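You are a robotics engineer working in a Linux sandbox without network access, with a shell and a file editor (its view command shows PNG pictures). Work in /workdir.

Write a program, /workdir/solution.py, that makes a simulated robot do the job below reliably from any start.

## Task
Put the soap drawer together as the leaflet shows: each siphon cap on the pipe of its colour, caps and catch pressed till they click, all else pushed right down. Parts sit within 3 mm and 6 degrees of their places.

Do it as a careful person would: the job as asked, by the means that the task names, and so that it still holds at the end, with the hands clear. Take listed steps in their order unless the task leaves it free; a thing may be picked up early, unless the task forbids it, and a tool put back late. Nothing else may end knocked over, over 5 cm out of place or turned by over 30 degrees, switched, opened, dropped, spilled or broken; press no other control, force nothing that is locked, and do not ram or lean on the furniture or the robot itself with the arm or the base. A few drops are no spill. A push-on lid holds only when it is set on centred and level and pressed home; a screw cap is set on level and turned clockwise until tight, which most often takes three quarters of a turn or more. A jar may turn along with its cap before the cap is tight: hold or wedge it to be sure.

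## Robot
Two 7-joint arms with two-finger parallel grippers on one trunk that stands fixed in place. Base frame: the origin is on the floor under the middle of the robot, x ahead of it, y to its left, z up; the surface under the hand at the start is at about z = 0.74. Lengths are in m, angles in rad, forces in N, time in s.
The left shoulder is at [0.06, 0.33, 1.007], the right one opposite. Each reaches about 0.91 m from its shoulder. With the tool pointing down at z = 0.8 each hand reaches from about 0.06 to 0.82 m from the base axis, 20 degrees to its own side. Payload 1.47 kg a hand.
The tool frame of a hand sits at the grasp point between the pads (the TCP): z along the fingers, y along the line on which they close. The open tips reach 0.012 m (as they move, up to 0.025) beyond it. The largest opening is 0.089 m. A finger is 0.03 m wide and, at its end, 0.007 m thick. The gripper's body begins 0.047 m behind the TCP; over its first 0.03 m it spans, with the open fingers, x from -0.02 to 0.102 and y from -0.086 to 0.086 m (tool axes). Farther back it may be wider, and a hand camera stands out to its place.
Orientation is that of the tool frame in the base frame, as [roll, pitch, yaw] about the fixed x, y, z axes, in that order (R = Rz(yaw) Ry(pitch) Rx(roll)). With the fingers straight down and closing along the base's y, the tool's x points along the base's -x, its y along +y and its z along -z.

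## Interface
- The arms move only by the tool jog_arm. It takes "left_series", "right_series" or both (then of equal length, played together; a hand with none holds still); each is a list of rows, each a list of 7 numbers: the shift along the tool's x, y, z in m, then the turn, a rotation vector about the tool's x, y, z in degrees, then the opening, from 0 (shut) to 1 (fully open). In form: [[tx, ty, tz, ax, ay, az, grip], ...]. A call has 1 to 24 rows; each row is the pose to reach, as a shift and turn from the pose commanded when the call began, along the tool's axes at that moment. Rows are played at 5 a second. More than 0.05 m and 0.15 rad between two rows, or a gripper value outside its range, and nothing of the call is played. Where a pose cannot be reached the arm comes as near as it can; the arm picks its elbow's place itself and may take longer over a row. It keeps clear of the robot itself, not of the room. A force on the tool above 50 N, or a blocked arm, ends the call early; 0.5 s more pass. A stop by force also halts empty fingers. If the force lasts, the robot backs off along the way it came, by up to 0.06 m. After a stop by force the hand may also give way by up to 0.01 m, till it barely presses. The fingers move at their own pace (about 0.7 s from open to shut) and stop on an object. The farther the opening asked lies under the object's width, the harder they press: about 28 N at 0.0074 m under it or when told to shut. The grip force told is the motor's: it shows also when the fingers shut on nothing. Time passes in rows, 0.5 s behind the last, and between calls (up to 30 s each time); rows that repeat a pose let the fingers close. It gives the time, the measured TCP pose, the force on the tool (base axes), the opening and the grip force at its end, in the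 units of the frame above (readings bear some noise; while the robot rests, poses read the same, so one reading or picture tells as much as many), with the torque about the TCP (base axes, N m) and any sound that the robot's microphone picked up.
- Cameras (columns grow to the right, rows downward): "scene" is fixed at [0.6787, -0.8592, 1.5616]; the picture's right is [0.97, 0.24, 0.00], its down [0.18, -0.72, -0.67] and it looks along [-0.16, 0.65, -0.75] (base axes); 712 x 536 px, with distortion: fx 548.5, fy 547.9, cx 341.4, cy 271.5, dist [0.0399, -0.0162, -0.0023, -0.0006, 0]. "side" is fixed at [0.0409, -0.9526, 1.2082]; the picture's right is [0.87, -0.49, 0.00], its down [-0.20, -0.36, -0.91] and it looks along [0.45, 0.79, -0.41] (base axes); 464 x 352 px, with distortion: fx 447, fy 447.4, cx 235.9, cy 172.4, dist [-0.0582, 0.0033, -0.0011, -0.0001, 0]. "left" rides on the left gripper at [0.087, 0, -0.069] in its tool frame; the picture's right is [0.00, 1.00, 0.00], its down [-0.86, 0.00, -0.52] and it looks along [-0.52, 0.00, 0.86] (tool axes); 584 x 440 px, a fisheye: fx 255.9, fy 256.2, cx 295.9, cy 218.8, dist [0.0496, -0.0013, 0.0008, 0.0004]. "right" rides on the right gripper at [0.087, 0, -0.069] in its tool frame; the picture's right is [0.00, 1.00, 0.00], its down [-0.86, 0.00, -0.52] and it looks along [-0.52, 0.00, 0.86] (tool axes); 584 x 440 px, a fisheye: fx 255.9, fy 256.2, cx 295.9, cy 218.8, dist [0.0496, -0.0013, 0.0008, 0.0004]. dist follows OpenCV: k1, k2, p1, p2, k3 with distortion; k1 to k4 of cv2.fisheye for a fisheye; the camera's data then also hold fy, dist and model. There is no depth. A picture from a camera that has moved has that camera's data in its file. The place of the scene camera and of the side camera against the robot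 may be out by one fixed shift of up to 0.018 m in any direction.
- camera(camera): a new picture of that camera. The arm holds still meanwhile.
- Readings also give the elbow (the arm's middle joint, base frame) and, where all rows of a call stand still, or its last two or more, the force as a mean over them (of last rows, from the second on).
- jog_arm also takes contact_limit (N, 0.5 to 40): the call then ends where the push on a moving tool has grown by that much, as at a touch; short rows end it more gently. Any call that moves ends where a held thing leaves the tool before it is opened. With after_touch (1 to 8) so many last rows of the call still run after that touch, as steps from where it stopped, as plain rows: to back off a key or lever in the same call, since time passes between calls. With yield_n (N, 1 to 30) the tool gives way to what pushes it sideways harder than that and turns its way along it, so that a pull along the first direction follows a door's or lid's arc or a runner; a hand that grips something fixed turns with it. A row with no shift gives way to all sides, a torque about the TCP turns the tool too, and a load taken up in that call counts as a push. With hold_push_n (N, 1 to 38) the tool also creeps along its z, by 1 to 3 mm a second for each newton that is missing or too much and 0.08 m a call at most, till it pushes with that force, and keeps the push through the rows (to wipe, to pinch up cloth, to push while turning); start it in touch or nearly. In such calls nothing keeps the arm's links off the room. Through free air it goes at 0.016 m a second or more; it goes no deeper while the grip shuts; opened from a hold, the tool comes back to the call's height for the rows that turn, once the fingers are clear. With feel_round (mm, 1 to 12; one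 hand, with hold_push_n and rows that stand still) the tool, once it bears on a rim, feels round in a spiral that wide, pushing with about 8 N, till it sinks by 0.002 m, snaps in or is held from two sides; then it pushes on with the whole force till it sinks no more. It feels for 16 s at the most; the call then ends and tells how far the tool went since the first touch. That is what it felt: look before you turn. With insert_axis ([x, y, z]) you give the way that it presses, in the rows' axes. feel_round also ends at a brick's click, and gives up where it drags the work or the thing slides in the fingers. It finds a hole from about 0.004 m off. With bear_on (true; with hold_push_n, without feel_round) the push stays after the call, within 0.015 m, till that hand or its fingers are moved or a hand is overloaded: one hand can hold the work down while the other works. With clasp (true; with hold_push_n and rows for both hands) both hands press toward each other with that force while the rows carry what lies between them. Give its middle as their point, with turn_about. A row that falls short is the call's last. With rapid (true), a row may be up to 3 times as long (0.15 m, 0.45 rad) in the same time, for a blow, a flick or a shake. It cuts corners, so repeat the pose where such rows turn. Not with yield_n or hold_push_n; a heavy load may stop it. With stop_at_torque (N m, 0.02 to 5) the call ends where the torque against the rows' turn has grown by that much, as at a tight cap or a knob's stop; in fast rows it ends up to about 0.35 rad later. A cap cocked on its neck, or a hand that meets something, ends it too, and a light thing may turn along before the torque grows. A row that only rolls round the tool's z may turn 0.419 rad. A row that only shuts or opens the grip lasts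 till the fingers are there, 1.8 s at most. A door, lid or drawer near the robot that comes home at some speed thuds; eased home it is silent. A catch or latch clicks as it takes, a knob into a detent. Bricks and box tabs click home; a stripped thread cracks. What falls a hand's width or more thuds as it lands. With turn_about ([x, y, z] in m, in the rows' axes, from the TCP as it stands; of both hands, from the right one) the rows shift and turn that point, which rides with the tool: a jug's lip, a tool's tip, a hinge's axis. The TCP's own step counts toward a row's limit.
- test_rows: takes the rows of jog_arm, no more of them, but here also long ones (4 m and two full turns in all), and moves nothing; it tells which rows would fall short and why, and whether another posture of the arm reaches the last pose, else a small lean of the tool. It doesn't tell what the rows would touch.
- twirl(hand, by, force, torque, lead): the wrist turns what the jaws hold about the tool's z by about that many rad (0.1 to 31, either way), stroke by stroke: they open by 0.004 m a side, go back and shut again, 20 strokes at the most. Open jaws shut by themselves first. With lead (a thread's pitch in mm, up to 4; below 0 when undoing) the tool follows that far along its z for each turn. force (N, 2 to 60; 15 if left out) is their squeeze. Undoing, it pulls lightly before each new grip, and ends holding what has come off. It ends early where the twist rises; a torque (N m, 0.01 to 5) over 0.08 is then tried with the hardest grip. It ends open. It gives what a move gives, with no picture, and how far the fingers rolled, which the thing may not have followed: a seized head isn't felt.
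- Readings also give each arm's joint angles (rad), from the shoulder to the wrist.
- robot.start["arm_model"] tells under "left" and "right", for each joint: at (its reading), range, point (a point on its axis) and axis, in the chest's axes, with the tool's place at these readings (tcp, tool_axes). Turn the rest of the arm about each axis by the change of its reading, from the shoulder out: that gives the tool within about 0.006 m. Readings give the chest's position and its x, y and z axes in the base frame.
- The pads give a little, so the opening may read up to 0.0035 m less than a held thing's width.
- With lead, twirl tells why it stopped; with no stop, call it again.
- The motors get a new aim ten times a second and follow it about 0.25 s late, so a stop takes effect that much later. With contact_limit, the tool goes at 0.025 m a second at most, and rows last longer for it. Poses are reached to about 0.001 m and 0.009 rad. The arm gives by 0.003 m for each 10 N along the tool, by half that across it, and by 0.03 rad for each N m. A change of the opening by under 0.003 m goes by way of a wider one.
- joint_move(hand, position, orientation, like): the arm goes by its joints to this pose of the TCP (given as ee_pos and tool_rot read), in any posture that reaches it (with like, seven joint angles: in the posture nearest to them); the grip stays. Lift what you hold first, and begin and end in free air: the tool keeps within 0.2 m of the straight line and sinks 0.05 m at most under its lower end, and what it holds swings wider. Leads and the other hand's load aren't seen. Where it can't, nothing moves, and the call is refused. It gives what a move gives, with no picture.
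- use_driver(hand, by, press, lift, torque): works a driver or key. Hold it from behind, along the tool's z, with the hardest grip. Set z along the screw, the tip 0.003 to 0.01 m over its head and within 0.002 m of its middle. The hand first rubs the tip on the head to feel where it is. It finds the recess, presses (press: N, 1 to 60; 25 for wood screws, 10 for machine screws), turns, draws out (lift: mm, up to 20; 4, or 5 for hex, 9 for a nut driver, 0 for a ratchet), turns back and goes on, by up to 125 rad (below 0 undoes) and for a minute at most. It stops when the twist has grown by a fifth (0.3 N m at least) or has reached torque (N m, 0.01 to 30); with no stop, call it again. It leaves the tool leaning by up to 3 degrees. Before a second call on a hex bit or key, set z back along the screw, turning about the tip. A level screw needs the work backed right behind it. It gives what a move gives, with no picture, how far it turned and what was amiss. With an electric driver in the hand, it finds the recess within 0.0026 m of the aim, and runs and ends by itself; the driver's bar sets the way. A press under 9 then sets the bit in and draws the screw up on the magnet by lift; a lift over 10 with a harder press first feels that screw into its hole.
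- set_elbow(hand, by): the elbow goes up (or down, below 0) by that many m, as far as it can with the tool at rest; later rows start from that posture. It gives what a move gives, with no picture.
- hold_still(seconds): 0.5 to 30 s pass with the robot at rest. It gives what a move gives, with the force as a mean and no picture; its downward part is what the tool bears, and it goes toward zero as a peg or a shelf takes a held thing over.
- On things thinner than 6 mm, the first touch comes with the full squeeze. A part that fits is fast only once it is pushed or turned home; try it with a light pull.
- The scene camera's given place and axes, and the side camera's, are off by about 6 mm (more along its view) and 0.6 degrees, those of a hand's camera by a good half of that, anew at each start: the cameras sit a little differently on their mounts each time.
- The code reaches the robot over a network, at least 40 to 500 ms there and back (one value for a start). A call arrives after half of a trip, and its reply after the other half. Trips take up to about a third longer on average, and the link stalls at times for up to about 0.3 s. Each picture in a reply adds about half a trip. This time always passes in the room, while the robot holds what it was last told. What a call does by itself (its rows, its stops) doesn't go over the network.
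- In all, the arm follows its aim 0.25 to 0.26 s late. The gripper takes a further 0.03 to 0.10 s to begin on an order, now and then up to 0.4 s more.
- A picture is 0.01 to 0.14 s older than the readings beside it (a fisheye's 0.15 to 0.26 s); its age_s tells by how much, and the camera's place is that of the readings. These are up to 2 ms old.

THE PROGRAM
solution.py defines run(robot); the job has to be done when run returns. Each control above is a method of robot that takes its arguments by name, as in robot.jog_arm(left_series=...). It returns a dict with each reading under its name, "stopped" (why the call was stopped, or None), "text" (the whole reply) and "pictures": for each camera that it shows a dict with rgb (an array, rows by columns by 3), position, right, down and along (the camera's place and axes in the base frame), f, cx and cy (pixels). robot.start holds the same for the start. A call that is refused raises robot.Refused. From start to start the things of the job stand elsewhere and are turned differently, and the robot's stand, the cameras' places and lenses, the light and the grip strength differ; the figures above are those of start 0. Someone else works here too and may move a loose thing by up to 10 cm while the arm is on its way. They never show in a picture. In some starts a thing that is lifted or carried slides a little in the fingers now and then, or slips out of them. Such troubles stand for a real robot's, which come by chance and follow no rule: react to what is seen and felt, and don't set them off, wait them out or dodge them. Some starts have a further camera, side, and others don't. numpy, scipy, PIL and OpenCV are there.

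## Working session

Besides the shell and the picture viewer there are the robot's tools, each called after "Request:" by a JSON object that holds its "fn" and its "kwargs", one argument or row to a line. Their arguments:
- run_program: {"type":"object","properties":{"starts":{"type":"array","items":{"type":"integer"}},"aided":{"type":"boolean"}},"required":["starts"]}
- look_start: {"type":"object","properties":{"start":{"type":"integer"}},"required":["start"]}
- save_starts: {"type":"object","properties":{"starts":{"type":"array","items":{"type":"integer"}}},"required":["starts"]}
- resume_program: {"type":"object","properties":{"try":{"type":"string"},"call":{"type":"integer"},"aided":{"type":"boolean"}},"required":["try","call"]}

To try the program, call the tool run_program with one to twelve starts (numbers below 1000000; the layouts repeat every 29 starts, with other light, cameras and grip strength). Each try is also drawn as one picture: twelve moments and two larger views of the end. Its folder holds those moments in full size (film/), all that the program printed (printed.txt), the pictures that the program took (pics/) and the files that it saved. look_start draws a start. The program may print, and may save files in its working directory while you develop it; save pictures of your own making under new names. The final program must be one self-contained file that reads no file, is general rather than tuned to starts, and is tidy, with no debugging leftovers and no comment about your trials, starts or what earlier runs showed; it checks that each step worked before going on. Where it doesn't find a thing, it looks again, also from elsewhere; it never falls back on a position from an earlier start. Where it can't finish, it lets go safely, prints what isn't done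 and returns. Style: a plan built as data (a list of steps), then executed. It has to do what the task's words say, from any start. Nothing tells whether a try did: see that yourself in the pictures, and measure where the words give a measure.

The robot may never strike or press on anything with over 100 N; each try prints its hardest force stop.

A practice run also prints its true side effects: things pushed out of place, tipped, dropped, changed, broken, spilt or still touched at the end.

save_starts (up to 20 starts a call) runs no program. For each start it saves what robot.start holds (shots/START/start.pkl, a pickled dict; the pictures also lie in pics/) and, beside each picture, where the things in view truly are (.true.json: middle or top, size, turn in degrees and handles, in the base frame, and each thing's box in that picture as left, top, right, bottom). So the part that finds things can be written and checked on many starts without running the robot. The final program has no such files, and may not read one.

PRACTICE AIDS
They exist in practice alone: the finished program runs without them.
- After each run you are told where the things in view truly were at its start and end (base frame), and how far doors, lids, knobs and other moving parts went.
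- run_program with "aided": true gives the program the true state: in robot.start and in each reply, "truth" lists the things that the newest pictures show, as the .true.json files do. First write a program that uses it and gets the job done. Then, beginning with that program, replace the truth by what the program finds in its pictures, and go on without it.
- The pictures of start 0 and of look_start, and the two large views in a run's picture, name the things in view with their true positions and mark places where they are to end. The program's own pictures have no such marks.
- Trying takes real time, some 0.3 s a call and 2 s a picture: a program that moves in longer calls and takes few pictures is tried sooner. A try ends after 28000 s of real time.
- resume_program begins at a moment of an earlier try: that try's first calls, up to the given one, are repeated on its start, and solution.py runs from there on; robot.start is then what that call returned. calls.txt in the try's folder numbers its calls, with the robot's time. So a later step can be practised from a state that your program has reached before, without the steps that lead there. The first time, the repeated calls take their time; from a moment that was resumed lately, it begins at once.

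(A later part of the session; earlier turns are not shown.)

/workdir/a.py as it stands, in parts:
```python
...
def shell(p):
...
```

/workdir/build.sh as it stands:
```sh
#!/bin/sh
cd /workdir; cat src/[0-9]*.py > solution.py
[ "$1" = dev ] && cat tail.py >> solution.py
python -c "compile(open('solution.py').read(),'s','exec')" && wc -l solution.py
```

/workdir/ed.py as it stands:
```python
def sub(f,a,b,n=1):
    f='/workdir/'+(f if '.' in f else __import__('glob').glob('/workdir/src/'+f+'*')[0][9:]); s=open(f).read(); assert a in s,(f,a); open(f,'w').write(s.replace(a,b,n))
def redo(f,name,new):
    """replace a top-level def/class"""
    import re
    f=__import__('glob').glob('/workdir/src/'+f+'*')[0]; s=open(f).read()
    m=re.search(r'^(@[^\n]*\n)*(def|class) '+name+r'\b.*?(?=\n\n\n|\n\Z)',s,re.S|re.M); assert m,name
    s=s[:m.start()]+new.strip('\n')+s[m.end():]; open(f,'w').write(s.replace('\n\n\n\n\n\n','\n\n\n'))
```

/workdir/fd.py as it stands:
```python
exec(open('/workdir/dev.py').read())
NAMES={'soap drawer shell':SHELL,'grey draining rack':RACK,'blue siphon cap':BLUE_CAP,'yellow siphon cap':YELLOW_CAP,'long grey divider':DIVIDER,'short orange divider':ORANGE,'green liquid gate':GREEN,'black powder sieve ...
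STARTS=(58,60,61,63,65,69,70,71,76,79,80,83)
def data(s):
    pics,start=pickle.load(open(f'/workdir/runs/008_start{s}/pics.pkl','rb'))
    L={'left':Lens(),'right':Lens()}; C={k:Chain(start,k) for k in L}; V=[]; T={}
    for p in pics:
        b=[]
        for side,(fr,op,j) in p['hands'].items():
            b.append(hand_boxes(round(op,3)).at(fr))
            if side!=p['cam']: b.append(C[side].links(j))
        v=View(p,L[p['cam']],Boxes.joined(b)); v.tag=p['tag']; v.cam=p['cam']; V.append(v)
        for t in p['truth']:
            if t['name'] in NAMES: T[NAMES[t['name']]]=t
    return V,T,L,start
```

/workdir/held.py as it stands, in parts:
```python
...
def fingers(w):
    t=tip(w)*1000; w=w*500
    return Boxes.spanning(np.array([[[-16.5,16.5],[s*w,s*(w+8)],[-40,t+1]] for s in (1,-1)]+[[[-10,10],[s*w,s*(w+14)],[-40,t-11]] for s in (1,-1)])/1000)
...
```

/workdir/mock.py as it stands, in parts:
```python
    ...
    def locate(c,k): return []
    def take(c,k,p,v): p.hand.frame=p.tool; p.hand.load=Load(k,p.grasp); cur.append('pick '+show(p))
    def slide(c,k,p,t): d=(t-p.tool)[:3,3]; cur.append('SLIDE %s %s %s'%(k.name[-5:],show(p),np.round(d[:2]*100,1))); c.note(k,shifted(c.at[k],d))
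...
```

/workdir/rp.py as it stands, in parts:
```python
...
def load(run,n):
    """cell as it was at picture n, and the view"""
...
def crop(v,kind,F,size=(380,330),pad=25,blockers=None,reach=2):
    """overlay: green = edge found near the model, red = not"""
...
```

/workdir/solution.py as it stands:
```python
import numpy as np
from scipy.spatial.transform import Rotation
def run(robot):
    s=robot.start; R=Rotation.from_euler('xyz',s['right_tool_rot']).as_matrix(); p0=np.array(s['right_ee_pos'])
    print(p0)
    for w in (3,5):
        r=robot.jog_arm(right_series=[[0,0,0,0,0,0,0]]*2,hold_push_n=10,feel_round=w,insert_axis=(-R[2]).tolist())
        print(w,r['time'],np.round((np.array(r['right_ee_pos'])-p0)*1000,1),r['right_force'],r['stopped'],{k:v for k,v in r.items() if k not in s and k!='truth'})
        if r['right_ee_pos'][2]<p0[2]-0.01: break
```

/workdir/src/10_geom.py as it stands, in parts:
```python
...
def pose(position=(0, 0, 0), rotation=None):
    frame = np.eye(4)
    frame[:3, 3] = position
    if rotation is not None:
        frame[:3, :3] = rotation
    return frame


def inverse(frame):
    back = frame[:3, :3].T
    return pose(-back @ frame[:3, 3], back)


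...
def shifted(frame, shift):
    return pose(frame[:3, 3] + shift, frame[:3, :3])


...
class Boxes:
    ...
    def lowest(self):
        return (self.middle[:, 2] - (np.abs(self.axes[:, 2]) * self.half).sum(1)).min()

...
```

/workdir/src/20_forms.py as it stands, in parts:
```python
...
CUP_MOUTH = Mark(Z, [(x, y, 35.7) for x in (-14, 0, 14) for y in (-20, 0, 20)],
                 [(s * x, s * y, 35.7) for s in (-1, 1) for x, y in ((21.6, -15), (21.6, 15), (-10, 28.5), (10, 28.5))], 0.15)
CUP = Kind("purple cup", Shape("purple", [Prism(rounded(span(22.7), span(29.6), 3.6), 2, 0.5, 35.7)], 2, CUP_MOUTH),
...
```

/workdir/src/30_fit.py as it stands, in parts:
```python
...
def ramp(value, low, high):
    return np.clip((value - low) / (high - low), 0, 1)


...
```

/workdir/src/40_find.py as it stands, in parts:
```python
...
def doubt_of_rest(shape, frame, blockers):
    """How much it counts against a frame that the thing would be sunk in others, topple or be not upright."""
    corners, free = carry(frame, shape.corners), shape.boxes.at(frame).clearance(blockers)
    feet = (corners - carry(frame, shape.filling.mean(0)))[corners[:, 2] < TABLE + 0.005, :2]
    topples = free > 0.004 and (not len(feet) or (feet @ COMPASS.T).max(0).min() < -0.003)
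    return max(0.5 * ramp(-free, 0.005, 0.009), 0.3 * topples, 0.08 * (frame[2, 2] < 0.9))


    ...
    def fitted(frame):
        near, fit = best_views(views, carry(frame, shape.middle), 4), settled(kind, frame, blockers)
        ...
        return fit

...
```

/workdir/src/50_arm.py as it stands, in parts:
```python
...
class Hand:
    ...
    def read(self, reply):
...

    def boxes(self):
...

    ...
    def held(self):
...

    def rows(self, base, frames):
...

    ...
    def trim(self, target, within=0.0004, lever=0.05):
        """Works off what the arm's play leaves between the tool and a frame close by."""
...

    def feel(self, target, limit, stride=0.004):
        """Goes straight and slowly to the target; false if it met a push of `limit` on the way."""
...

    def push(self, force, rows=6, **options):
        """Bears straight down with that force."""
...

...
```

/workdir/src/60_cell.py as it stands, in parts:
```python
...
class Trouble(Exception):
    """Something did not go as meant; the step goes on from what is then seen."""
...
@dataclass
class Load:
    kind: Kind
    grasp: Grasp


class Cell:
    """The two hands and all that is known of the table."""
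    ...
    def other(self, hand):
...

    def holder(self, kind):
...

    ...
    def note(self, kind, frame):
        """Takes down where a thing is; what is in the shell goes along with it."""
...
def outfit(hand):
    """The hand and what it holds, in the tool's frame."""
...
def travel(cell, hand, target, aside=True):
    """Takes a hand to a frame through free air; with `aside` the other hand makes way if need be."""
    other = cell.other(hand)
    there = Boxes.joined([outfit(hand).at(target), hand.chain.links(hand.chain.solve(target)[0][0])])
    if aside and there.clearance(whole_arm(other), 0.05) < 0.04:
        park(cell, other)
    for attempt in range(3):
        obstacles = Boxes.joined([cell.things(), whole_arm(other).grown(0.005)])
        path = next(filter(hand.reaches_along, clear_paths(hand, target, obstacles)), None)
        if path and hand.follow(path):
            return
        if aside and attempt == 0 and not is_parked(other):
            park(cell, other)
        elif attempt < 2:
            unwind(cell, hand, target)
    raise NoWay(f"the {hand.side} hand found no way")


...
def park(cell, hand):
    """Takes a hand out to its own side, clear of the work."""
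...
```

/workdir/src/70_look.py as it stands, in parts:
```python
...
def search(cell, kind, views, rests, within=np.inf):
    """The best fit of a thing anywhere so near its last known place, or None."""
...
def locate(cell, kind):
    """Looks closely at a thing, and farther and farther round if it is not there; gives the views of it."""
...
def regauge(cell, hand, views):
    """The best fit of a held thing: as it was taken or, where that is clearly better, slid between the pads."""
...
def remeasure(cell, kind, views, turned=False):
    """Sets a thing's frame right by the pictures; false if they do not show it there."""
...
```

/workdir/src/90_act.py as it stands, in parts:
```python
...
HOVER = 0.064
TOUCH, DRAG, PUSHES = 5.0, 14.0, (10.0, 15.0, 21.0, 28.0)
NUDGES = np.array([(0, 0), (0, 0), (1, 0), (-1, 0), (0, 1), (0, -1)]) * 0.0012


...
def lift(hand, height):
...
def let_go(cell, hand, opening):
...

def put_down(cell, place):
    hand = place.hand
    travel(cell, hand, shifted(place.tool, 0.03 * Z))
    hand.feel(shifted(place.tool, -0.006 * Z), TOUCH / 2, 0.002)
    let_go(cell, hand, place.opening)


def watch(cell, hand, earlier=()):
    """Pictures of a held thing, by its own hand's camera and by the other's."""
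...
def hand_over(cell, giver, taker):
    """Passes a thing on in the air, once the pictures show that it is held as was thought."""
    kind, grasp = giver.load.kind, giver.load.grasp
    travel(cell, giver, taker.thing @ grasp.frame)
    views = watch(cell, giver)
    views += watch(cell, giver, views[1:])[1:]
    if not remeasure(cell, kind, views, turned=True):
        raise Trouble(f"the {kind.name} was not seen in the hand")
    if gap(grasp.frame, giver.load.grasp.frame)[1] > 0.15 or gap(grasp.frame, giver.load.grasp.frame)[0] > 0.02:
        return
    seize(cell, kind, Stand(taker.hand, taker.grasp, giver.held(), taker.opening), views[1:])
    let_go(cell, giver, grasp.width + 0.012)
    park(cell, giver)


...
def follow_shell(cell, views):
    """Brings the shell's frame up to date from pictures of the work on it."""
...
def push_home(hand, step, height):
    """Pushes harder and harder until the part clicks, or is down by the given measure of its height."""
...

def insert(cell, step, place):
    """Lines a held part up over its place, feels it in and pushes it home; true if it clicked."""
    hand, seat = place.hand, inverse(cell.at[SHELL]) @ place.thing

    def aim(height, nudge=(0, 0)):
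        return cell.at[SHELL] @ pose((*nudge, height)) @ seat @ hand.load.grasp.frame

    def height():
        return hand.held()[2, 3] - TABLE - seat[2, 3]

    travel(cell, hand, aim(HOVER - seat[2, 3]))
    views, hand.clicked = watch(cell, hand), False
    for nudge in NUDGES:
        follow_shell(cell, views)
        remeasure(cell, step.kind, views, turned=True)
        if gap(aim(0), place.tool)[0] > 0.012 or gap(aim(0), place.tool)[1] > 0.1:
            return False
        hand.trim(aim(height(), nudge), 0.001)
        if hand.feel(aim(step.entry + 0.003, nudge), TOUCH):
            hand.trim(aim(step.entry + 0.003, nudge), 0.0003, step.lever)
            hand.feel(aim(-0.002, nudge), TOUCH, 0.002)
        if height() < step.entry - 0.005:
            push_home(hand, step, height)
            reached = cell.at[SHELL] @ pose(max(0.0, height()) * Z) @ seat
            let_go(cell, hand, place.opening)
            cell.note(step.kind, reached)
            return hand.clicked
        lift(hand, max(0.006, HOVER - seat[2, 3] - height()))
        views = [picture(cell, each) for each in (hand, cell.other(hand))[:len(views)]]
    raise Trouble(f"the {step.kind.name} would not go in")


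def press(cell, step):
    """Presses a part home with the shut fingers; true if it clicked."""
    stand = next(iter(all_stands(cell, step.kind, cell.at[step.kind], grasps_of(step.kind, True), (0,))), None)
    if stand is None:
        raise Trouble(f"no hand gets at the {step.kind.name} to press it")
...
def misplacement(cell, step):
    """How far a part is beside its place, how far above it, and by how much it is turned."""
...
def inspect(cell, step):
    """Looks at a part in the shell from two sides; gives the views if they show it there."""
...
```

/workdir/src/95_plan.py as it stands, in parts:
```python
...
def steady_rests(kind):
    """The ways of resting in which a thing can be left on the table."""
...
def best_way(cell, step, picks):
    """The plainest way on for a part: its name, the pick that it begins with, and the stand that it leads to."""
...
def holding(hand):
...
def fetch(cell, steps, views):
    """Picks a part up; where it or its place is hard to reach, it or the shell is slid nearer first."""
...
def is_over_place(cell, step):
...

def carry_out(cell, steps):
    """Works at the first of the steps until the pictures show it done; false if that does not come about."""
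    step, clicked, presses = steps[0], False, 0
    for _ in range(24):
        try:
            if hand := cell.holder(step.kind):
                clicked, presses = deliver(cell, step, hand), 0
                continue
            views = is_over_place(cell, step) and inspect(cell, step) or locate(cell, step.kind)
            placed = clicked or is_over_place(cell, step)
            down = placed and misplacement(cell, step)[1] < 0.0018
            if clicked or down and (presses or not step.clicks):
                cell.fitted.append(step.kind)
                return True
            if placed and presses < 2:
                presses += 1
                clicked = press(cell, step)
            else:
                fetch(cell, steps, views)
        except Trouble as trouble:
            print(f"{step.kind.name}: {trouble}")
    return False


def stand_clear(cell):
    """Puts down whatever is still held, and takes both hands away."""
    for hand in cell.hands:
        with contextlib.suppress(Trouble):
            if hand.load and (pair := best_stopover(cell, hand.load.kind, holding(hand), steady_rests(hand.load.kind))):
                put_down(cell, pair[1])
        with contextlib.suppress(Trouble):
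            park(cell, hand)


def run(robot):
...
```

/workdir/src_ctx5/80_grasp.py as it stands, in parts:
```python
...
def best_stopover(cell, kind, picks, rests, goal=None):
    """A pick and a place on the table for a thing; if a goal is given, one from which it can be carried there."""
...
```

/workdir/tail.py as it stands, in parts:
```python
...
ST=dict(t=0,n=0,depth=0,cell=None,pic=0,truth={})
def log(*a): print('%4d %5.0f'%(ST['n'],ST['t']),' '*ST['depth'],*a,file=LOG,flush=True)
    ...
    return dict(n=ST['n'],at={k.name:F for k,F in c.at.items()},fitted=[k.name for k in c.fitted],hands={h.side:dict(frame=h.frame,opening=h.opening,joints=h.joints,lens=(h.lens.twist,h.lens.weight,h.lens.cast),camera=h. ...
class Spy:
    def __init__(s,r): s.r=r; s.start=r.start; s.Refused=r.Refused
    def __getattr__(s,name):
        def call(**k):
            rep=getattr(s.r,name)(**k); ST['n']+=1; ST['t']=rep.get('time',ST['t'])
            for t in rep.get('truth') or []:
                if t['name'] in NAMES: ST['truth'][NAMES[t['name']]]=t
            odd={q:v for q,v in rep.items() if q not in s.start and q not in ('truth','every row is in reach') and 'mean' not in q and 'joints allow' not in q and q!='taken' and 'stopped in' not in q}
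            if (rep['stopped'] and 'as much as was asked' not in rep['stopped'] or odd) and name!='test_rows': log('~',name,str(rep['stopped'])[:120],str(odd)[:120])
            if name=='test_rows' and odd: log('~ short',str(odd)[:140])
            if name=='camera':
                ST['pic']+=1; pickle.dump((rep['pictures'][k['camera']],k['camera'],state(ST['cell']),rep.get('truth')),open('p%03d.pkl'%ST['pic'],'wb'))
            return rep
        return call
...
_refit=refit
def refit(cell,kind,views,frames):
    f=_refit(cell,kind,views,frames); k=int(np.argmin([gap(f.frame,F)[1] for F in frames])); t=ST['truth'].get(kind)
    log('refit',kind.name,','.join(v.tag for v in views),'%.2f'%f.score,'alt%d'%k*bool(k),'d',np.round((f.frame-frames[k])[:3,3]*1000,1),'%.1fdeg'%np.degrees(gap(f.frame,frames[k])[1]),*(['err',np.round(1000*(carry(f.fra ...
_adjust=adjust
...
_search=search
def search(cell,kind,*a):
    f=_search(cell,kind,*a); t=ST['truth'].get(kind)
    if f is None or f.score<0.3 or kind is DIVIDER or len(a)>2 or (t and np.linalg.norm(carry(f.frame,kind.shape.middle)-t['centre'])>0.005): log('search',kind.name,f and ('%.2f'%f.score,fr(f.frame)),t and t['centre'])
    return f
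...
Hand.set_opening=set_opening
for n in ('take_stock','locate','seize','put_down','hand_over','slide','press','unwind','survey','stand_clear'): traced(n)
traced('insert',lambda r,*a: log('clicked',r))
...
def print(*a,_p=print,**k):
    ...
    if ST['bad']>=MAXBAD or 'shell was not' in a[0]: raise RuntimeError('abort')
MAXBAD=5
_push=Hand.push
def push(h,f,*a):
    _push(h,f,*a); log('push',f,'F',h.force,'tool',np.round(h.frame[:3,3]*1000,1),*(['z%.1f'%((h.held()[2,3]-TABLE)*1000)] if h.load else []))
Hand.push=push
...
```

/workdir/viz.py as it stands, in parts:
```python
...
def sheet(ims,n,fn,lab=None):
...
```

View /workdir/v/a.png

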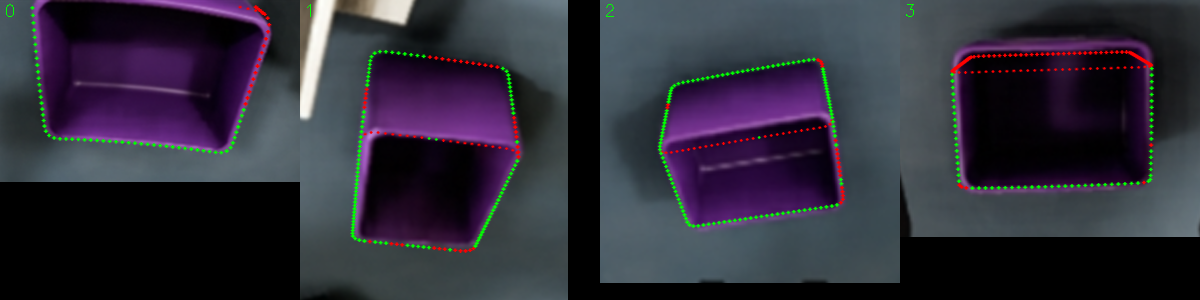

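```bash
cd /workdir; cat > e7.py <<'E'
from ed import *
sub('40','''    return max(0.5 * ramp(-free, 0.005, 0.009), 0.3 * topples,''','''    sunk = max(-free, TABLE + 0.003 - corners[:, 2].min())
    return max(0.5 * ramp(sunk, 0.005, 0.009), 0.3 * topples,''')
sub('20','(10, 28.5))], 0.15)','(10, 28.5))], 0.2)')
sub('90','''NUDGES = np.array([(0, 0), (0, 0), (1, 0), (-1, 0), (0, 1), (0, -1)]) * 0.0012
''','')
redo('90','put_down','''
def put_down(cell, place):
    hand = place.hand
    travel(cell, hand, shifted(place.tool, 0.04 * Z))
    hand.feel(shifted(place.tool, -0.006 * Z), TOUCH / 2, 0.002)
    let_go(cell, hand, max(place.opening, hand.opening + 0.004))
''')
redo('90','insert','''
def insert(cell, step, place):
    """Lines a held part up over its place, feels it in and pushes it home; true if it clicked."""
    hand, seat = place.hand, inverse(cell.at[SHELL]) @ place.thing

    def aim(height):
        return cell.at[SHELL] @ pose(height * Z) @ seat @ hand.load.grasp.frame

    def height():
        return hand.held()[2, 3] - TABLE - seat[2, 3]

    travel(cell, hand, aim(HOVER - seat[2, 3]))
    views, hand.clicked = [], False
    for _ in range(3):
        views = watch(cell, hand, views[1:])
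        follow_shell(cell, views)
        if not remeasure(cell, step.kind, views, turned=True):
            continue
        if gap(aim(0), place.tool)[0] > 0.012 or gap(aim(0), place.tool)[1] > 0.1:
            return False
        hand.trim(aim(height()), 0.001)
        if hand.feel(aim(step.entry + 0.003), TOUCH):
            hand.trim(aim(step.entry + 0.003), 0.0003, step.lever)
            hand.feel(aim(-0.002), TOUCH, 0.002)
        if abs(height() - step.entry) < 0.005:
            hand.push(PUSHES[0], 2, feel_round=3)
        if height() < step.entry - 0.005:
            push_home(hand, step, height)
            reached = cell.at[SHELL] @ pose(max(0.0, height()) * Z) @ seat
            let_go(cell, hand, place.opening)
            cell.note(step.kind, reached)
            return hand.clicked
        lift(hand, max(0.006, HOVER - seat[2, 3] - height()))
    hand.load.doubtful = True
    raise Trouble(f"the {step.kind.name} would not go in")
''')
sub('90','''    if not remeasure(cell, kind, views, turned=True):
        raise Trouble(f"the {kind.name} was not seen in the hand")
''','''    if not remeasure(cell, kind, views, turned=True):
        giver.load.doubtful = True
        raise Trouble(f"the {kind.name} was not seen in the hand")
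''')
sub('60','''class Load:
    kind: Kind
    grasp: Grasp
''','''class Load:
    """What a hand holds and how; a doubtful load is set down, to be taken afresh."""
    kind: Kind
    grasp: Grasp
    doubtful: bool = False
''')
redo('95','deliver','''
def set_aside(cell, hand):
    """Sets a held thing down on free table: steadily if that can be, else as it hangs from the fingers."""
    kind, tool = hand.load.kind, pose(rotation=DOWN)
    hanging = pose(Z * (TABLE + 0.002 - outfit(hand).at(tool).lowest())) @ tool @ inverse(hand.load.grasp.frame)
    pair = best_stopover(cell, kind, holding(hand), steady_rests(kind)) or best_stopover(cell, kind, holding(hand), [hanging])
    if pair is None:
        raise Trouble(f"there is no room to set the {kind.name} down")
    put_down(cell, pair[1])


def deliver(cell, step, hand):
    """Takes a held part on toward its place; true if it clicked in."""
    way, _, stand = (None,) * 3 if hand.load.doubtful else best_way(cell, step, holding(hand))
    if way == "carry":
        return insert(cell, step, stand)
    if way == "hand over":
        hand_over(cell, hand, stand)
    elif way == "put down":
        put_down(cell, stand)
    else:
        set_aside(cell, hand)
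    return False


def regroup(cell):
    """After a trouble: takes empty hands up out of the work, and makes sure of the shell."""
    for hand in cell.hands:
        if not hand.load and hand.boxes().lowest() < SAFE_HEIGHT:
            lift(hand, SAFE_HEIGHT + 0.005 - hand.boxes().lowest())
    locate(cell, SHELL)
''')
redo('95','carry_out','''
def carry_out(cell, steps):
    """Works at the first of the steps until the pictures show it done; false if that does not come about."""
    step, clicked, presses, troubled = steps[0], False, 0, False
    for _ in range(24):
        try:
            if troubled:
                regroup(cell)
                troubled = False
            if hand := cell.holder(step.kind):
                clicked, presses = deliver(cell, step, hand), 0
                continue
            views = is_over_place(cell, step) and inspect(cell, step) or locate(cell, step.kind)
            placed = clicked or is_over_place(cell, step)
            down = placed and misplacement(cell, step)[1] < 0.0018
            if clicked or down and (presses or not step.clicks):
                cell.fitted.append(step.kind)
                return True
            if placed and presses < 2:
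                presses += 1
                clicked = press(cell, step)
            else:
                fetch(cell, steps, views)
        except Trouble as trouble:
            print(f"{step.kind.name}: {trouble}")
            troubled = True
    return False
''')
redo('95','stand_clear','''
def stand_clear(cell):
    """Puts down whatever is still held, and takes both hands away."""
    for hand in cell.hands:
        with contextlib.suppress(Trouble):
            if hand.load:
                set_aside(cell, hand)
        with contextlib.suppress(Trouble):
            park(cell, hand)
''')
E
python e7.py; grep -n "def slide" -A8 src/90_act.py
```

```text
87:def slide(cell, kind, pick, tool):
88-    """Slides a thing over the table by as much as the tool's frame lies from the pick."""
89-    seize(cell, kind, pick, [], squarely=False)
90-    pick.hand.feel(shifted(pick.hand.frame, (tool - pick.tool)[:3, 3]), DRAG, 0.005)
91-    let_go(cell, pick.hand, pick.opening)
92-    locate(cell, kind)
93-
94-
95-def follow_shell(cell, views):
```

```bash
cd /workdir; python - <<'E'
from ed import *
sub('90','''    for _ in range(3):
        views = watch(cell, hand, views[1:])
        follow_shell(cell, views)
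        if not remeasure(cell, step.kind, views, turned=True):
            continue
''','''    for attempt in range(3):
        views = watch(cell, hand, views[1:])
        follow_shell(cell, views)
        if not remeasure(cell, step.kind, views, turned=True) and attempt < 2:
            continue
''')
import glob,re,collections
D=collections.defaultdict(list)
for f in glob.glob('/workdir/runs/012_*/log.txt'):
    cur=None; n=0
    for l in open(f):
        m=re.search(r'insert (.*?) \[',l)
        if m: cur=m.group(1); n=0
        m=re.search(r'gauge \S+ (\S+) \[(\S+),',l)
        if m and cur and n==0: D[cur].append(m.group(1)[2:]+('' if abs(float(m.group(1))-float(m.group(2)))<0.04 else '(%s)'%m.group(2)[2:])); n=1
for k,v in D.items(): print(k,*v)
E
cat > t.py <<'E'
exec(open('/workdir/rp.py').read())
ims=[]
for run,ns in (('012_start137',(19,20)),('012_start137',(29,30))):
    cv=[load(run,n) for n in ns]; c=cv[-1][0]; V=[v for _,v in cv]; h=c.hands[1]; k=h.load.kind
    for v in V: v.lens=c.hands[v.tag[0]=='r'].lens
    f=regauge(c,h,V)
    ims+=[crop(v,k,F,size=(300,300),blockers=f.blockers) for F in (h.held(),f.frame) for v in V]
sheet(ims,4,'v/a.png')
E
python t.py
```

```text
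blue cap 33(27) 49 39(28) 42 42(26) 31 42(26) 40(28) 39 46(37) 46(32) 46
yellow cap 33(29) 36 36 55 46(26) 39 36 34
long grey divider 44 43(35) 47 42 51 44 52 49
orange divider 69 66(61) 76 65 64 68 66 71 64 68 61 65(58) 68(54) 63 69
green gate 70 64(6) 68(5) 65 63 62 70 66 68 59 62(56) 61 63(59)
black sieve 51(3) 57(47) 47 45(38) 57 54
purple cup 47 43 51 55 51(47)
teal cover 44(35) 42 54 47
red catch 50(3) 40 30(22) 35(29) 54(46)
white front panel 59 64 62 64 63 49 53 50 52 47
```

View /workdir/v/a.png

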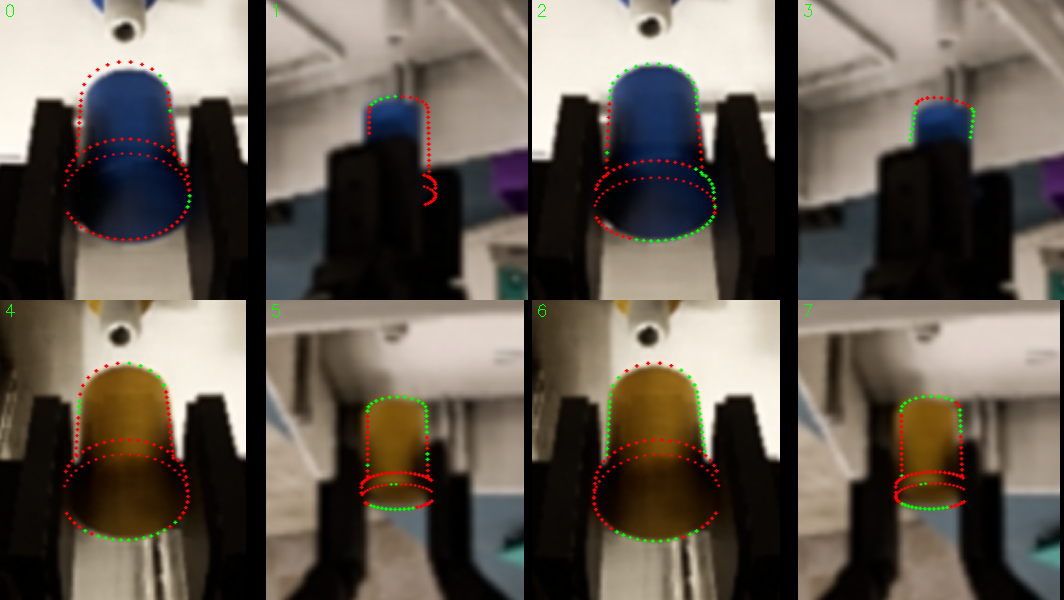

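```bash
cd /workdir; python - <<'E'
from ed import *
sub('tail.py','''def refit(cell,kind,views,frames):
    f=_refit(cell,kind,views,frames); k=int(np.argmin([gap(f.frame,F)[1] for F in frames])); t=ST['truth'].get(kind)
''','''def refit(cell,kind,views,frame):
    f=_refit(cell,kind,views,frame); k=0; frames=[frame]; t=ST['truth'].get(kind)
''')
sub('tail.py','''def push(h,f,*a):
    _push(h,f,*a); log('push',f,''','''_rwr=right_way_round
def right_way_round(kind,fit,views):
    r=_rwr(kind,fit,views)
    if r is not fit and not ST.get('searching'): log('FLIP',kind.name,'%.2f -> %.2f'%(fit.score,r.score))
    return r
def push(h,f,*a,**k):
    _push(h,f,*a,**k); log('push',f,k or '',''')
sub('tail.py','''    f=_search(cell,kind,*a); t=''','''    ST['searching']=1; f=_search(cell,kind,*a); ST['searching']=0; t=''')
sub('tail.py',"'survey','stand_clear'","'survey','stand_clear','regroup','set_aside'")
sub('tail.py','''            rep=getattr(s.r,name)(**k); ST''','''            rep=drop(s.r,k) if INJECT and name=='jog_arm' else None
            rep=rep or getattr(s.r,name)(**k); ST''')
sub('tail.py','''class Spy:''','''INJECT=0
def drop(r,k):
    """dev only: lets a carried part fall now and then, to practise the recovery"""
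    c=ST['cell']; rng=ST.setdefault('rng',np.random.default_rng(int(abs(r.start['left_ee_pos'][0]+r.start['right_ee_pos'][1])*1e4)))
    for h in c.hands:
        key=h.side+'_series'
        if h.load and not c.other(h).load and key in k and len(k)==1 and len(k[key])>4 and h.load.kind not in ST.setdefault('dropped',[]) and h.load.kind is not SHELL and rng.random()<INJECT:
            ST['dropped'].append(h.load.kind); rows=k[key][:rng.integers(2,len(k[key])+1)]; last=rows[-1][:6]
            if len(rows)>1: r.jog_arm(**{key:rows}); last=[0.]*6
            r.jog_arm(**{key:[last+[min(1,(h.opening+0.012)/FULL_OPENING)]]*2}); rep=r.jog_arm(**{key:[[0.]*7]*2}); ST['n']+=2
            log('INJECTED DROP',h.load.kind.name,'tool',np.round(np.array(rep[h.side+'_ee_pos'])*1000)); ST['bad']=ST.get('bad',0)-1
            return rep
class Spy:''')
sub('tail.py','MAXBAD=5','MAXBAD=8')
sub('mock.py',"p.hand.load=Load(k,p.grasp); cur","p.hand.load=Load(k,p.grasp); p.hand.opening=p.grasp.width; cur")
E
./build.sh dev; (python mock.py 0 1 2 3 4 5 6 7 8 9 10 11 12 13 14 > o1.txt 2>&1 &); timeout 560 python mock.py 15 16 17 18 19 20 21 22 23 24 25 26 27 28 > o2.txt 2>&1; sleep 5; cat o1.txt o2.txt | cut -c1-420
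```

```text
2157 solution.py
0 19s 
1 21s 
2 14s divider: SLIDE shell r w3 t0 c0.00 [-15.   -1.5], pick l w48 t24 c1.00, HAND r w3 t45 c0.00, in r w3 t0 c0.00
3 25s divider: SLIDE shell r w3 t0 c0.02 [ 0.  -1.5], pick l w48 t0 c0.39, HAND r w3 t45 c0.00, in r w3 t12 c0.09 | orange: pick l w3 t24 c0.47, in l w3 t24 c0.81 | gate: pick l w3 t36 c0.79, in l w3 t36 c0.90 | sieve: pick r w30 t36 c1.04, PUT r w30 t36 c1.10[0.38 0.  ], pick r w30 t12 c0.34, in r w30 t12 c0.57 | catch: SLIDE shell l w3 t12 c0.09 [-16.5   7.5], pick l w14 t36 c1.16, PUT l w14 t36 c1.07[ 0.38 -0.12],
4 17s catch: pick r w28 t24 c0.66, in r w28 t24 c0.49
5 24s cup: pick r w46 t24 c0.60, PUT r w46 t24 c0.61[ 0.38 -0.15], pick l w60 t0 c0.00, in l w60 t0 c0.00
6 18s 
7 22s catch: SLIDE shell l w3 t0 c0.00 [-7.5  6. ], pick l w14 t42 c1.64, HAND r w28 t61 c0.00, in r w28 t36 c0.79
8 13s 
9 14s 
10 19s 
11 22s divider: SLIDE shell r w3 t0 c0.00 [-7.5 -3. ], pick l w48 t0 c0.37, HAND r w3 t45 c0.00, in r w3 t0 c0.06 | cup: pick r w46 t42 c1.68, PUT r w46 t42 c1.44[0.38 0.  ], pick r w60 t0 c0.00, in r w60 t0 c0.00
15 17s 
16 14s 
17 17s divider: SLIDE shell l w3 t0 c0.00 [-16.5  -7.5], pick l w48 t0 c0.54, HAND r w3 t45 c0.00, in r w3 t0 c0.00
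18 13s 
19 17s 
20 14s 
21 31s cup: SLIDE e cup r w46 t48 c2.03 [-10.5 -16.5], pick r w60 t0 c0.06, in r w60 t0 c0.00 | catch: pick l w14 t42 c1.80, HAND r w28 t61 c0.00, in r w28 t36 c0.79
22 11s 
23 13s 
24 16s 
25 12s divider: SLIDE shell r w3 t0 c0.00 [-15.   0.], pick l w48 t12 c0.83, HAND r w3 t45 c0.00, in r w3 t0 c0.00
26 15s 
27 18s 
28 20s sieve: SLIDE shell l w3 t0 c0.00 [-13.5   1.5], pick r w5 t0 c0.01, in r w5 t0 c0.06 | cup: pick r w46 t12 c0.52, PUT r w46 t12 c0.37[ 0.38 -0.12], pick l w60 t0 c0.00, in l w60 t0 c0.00
```

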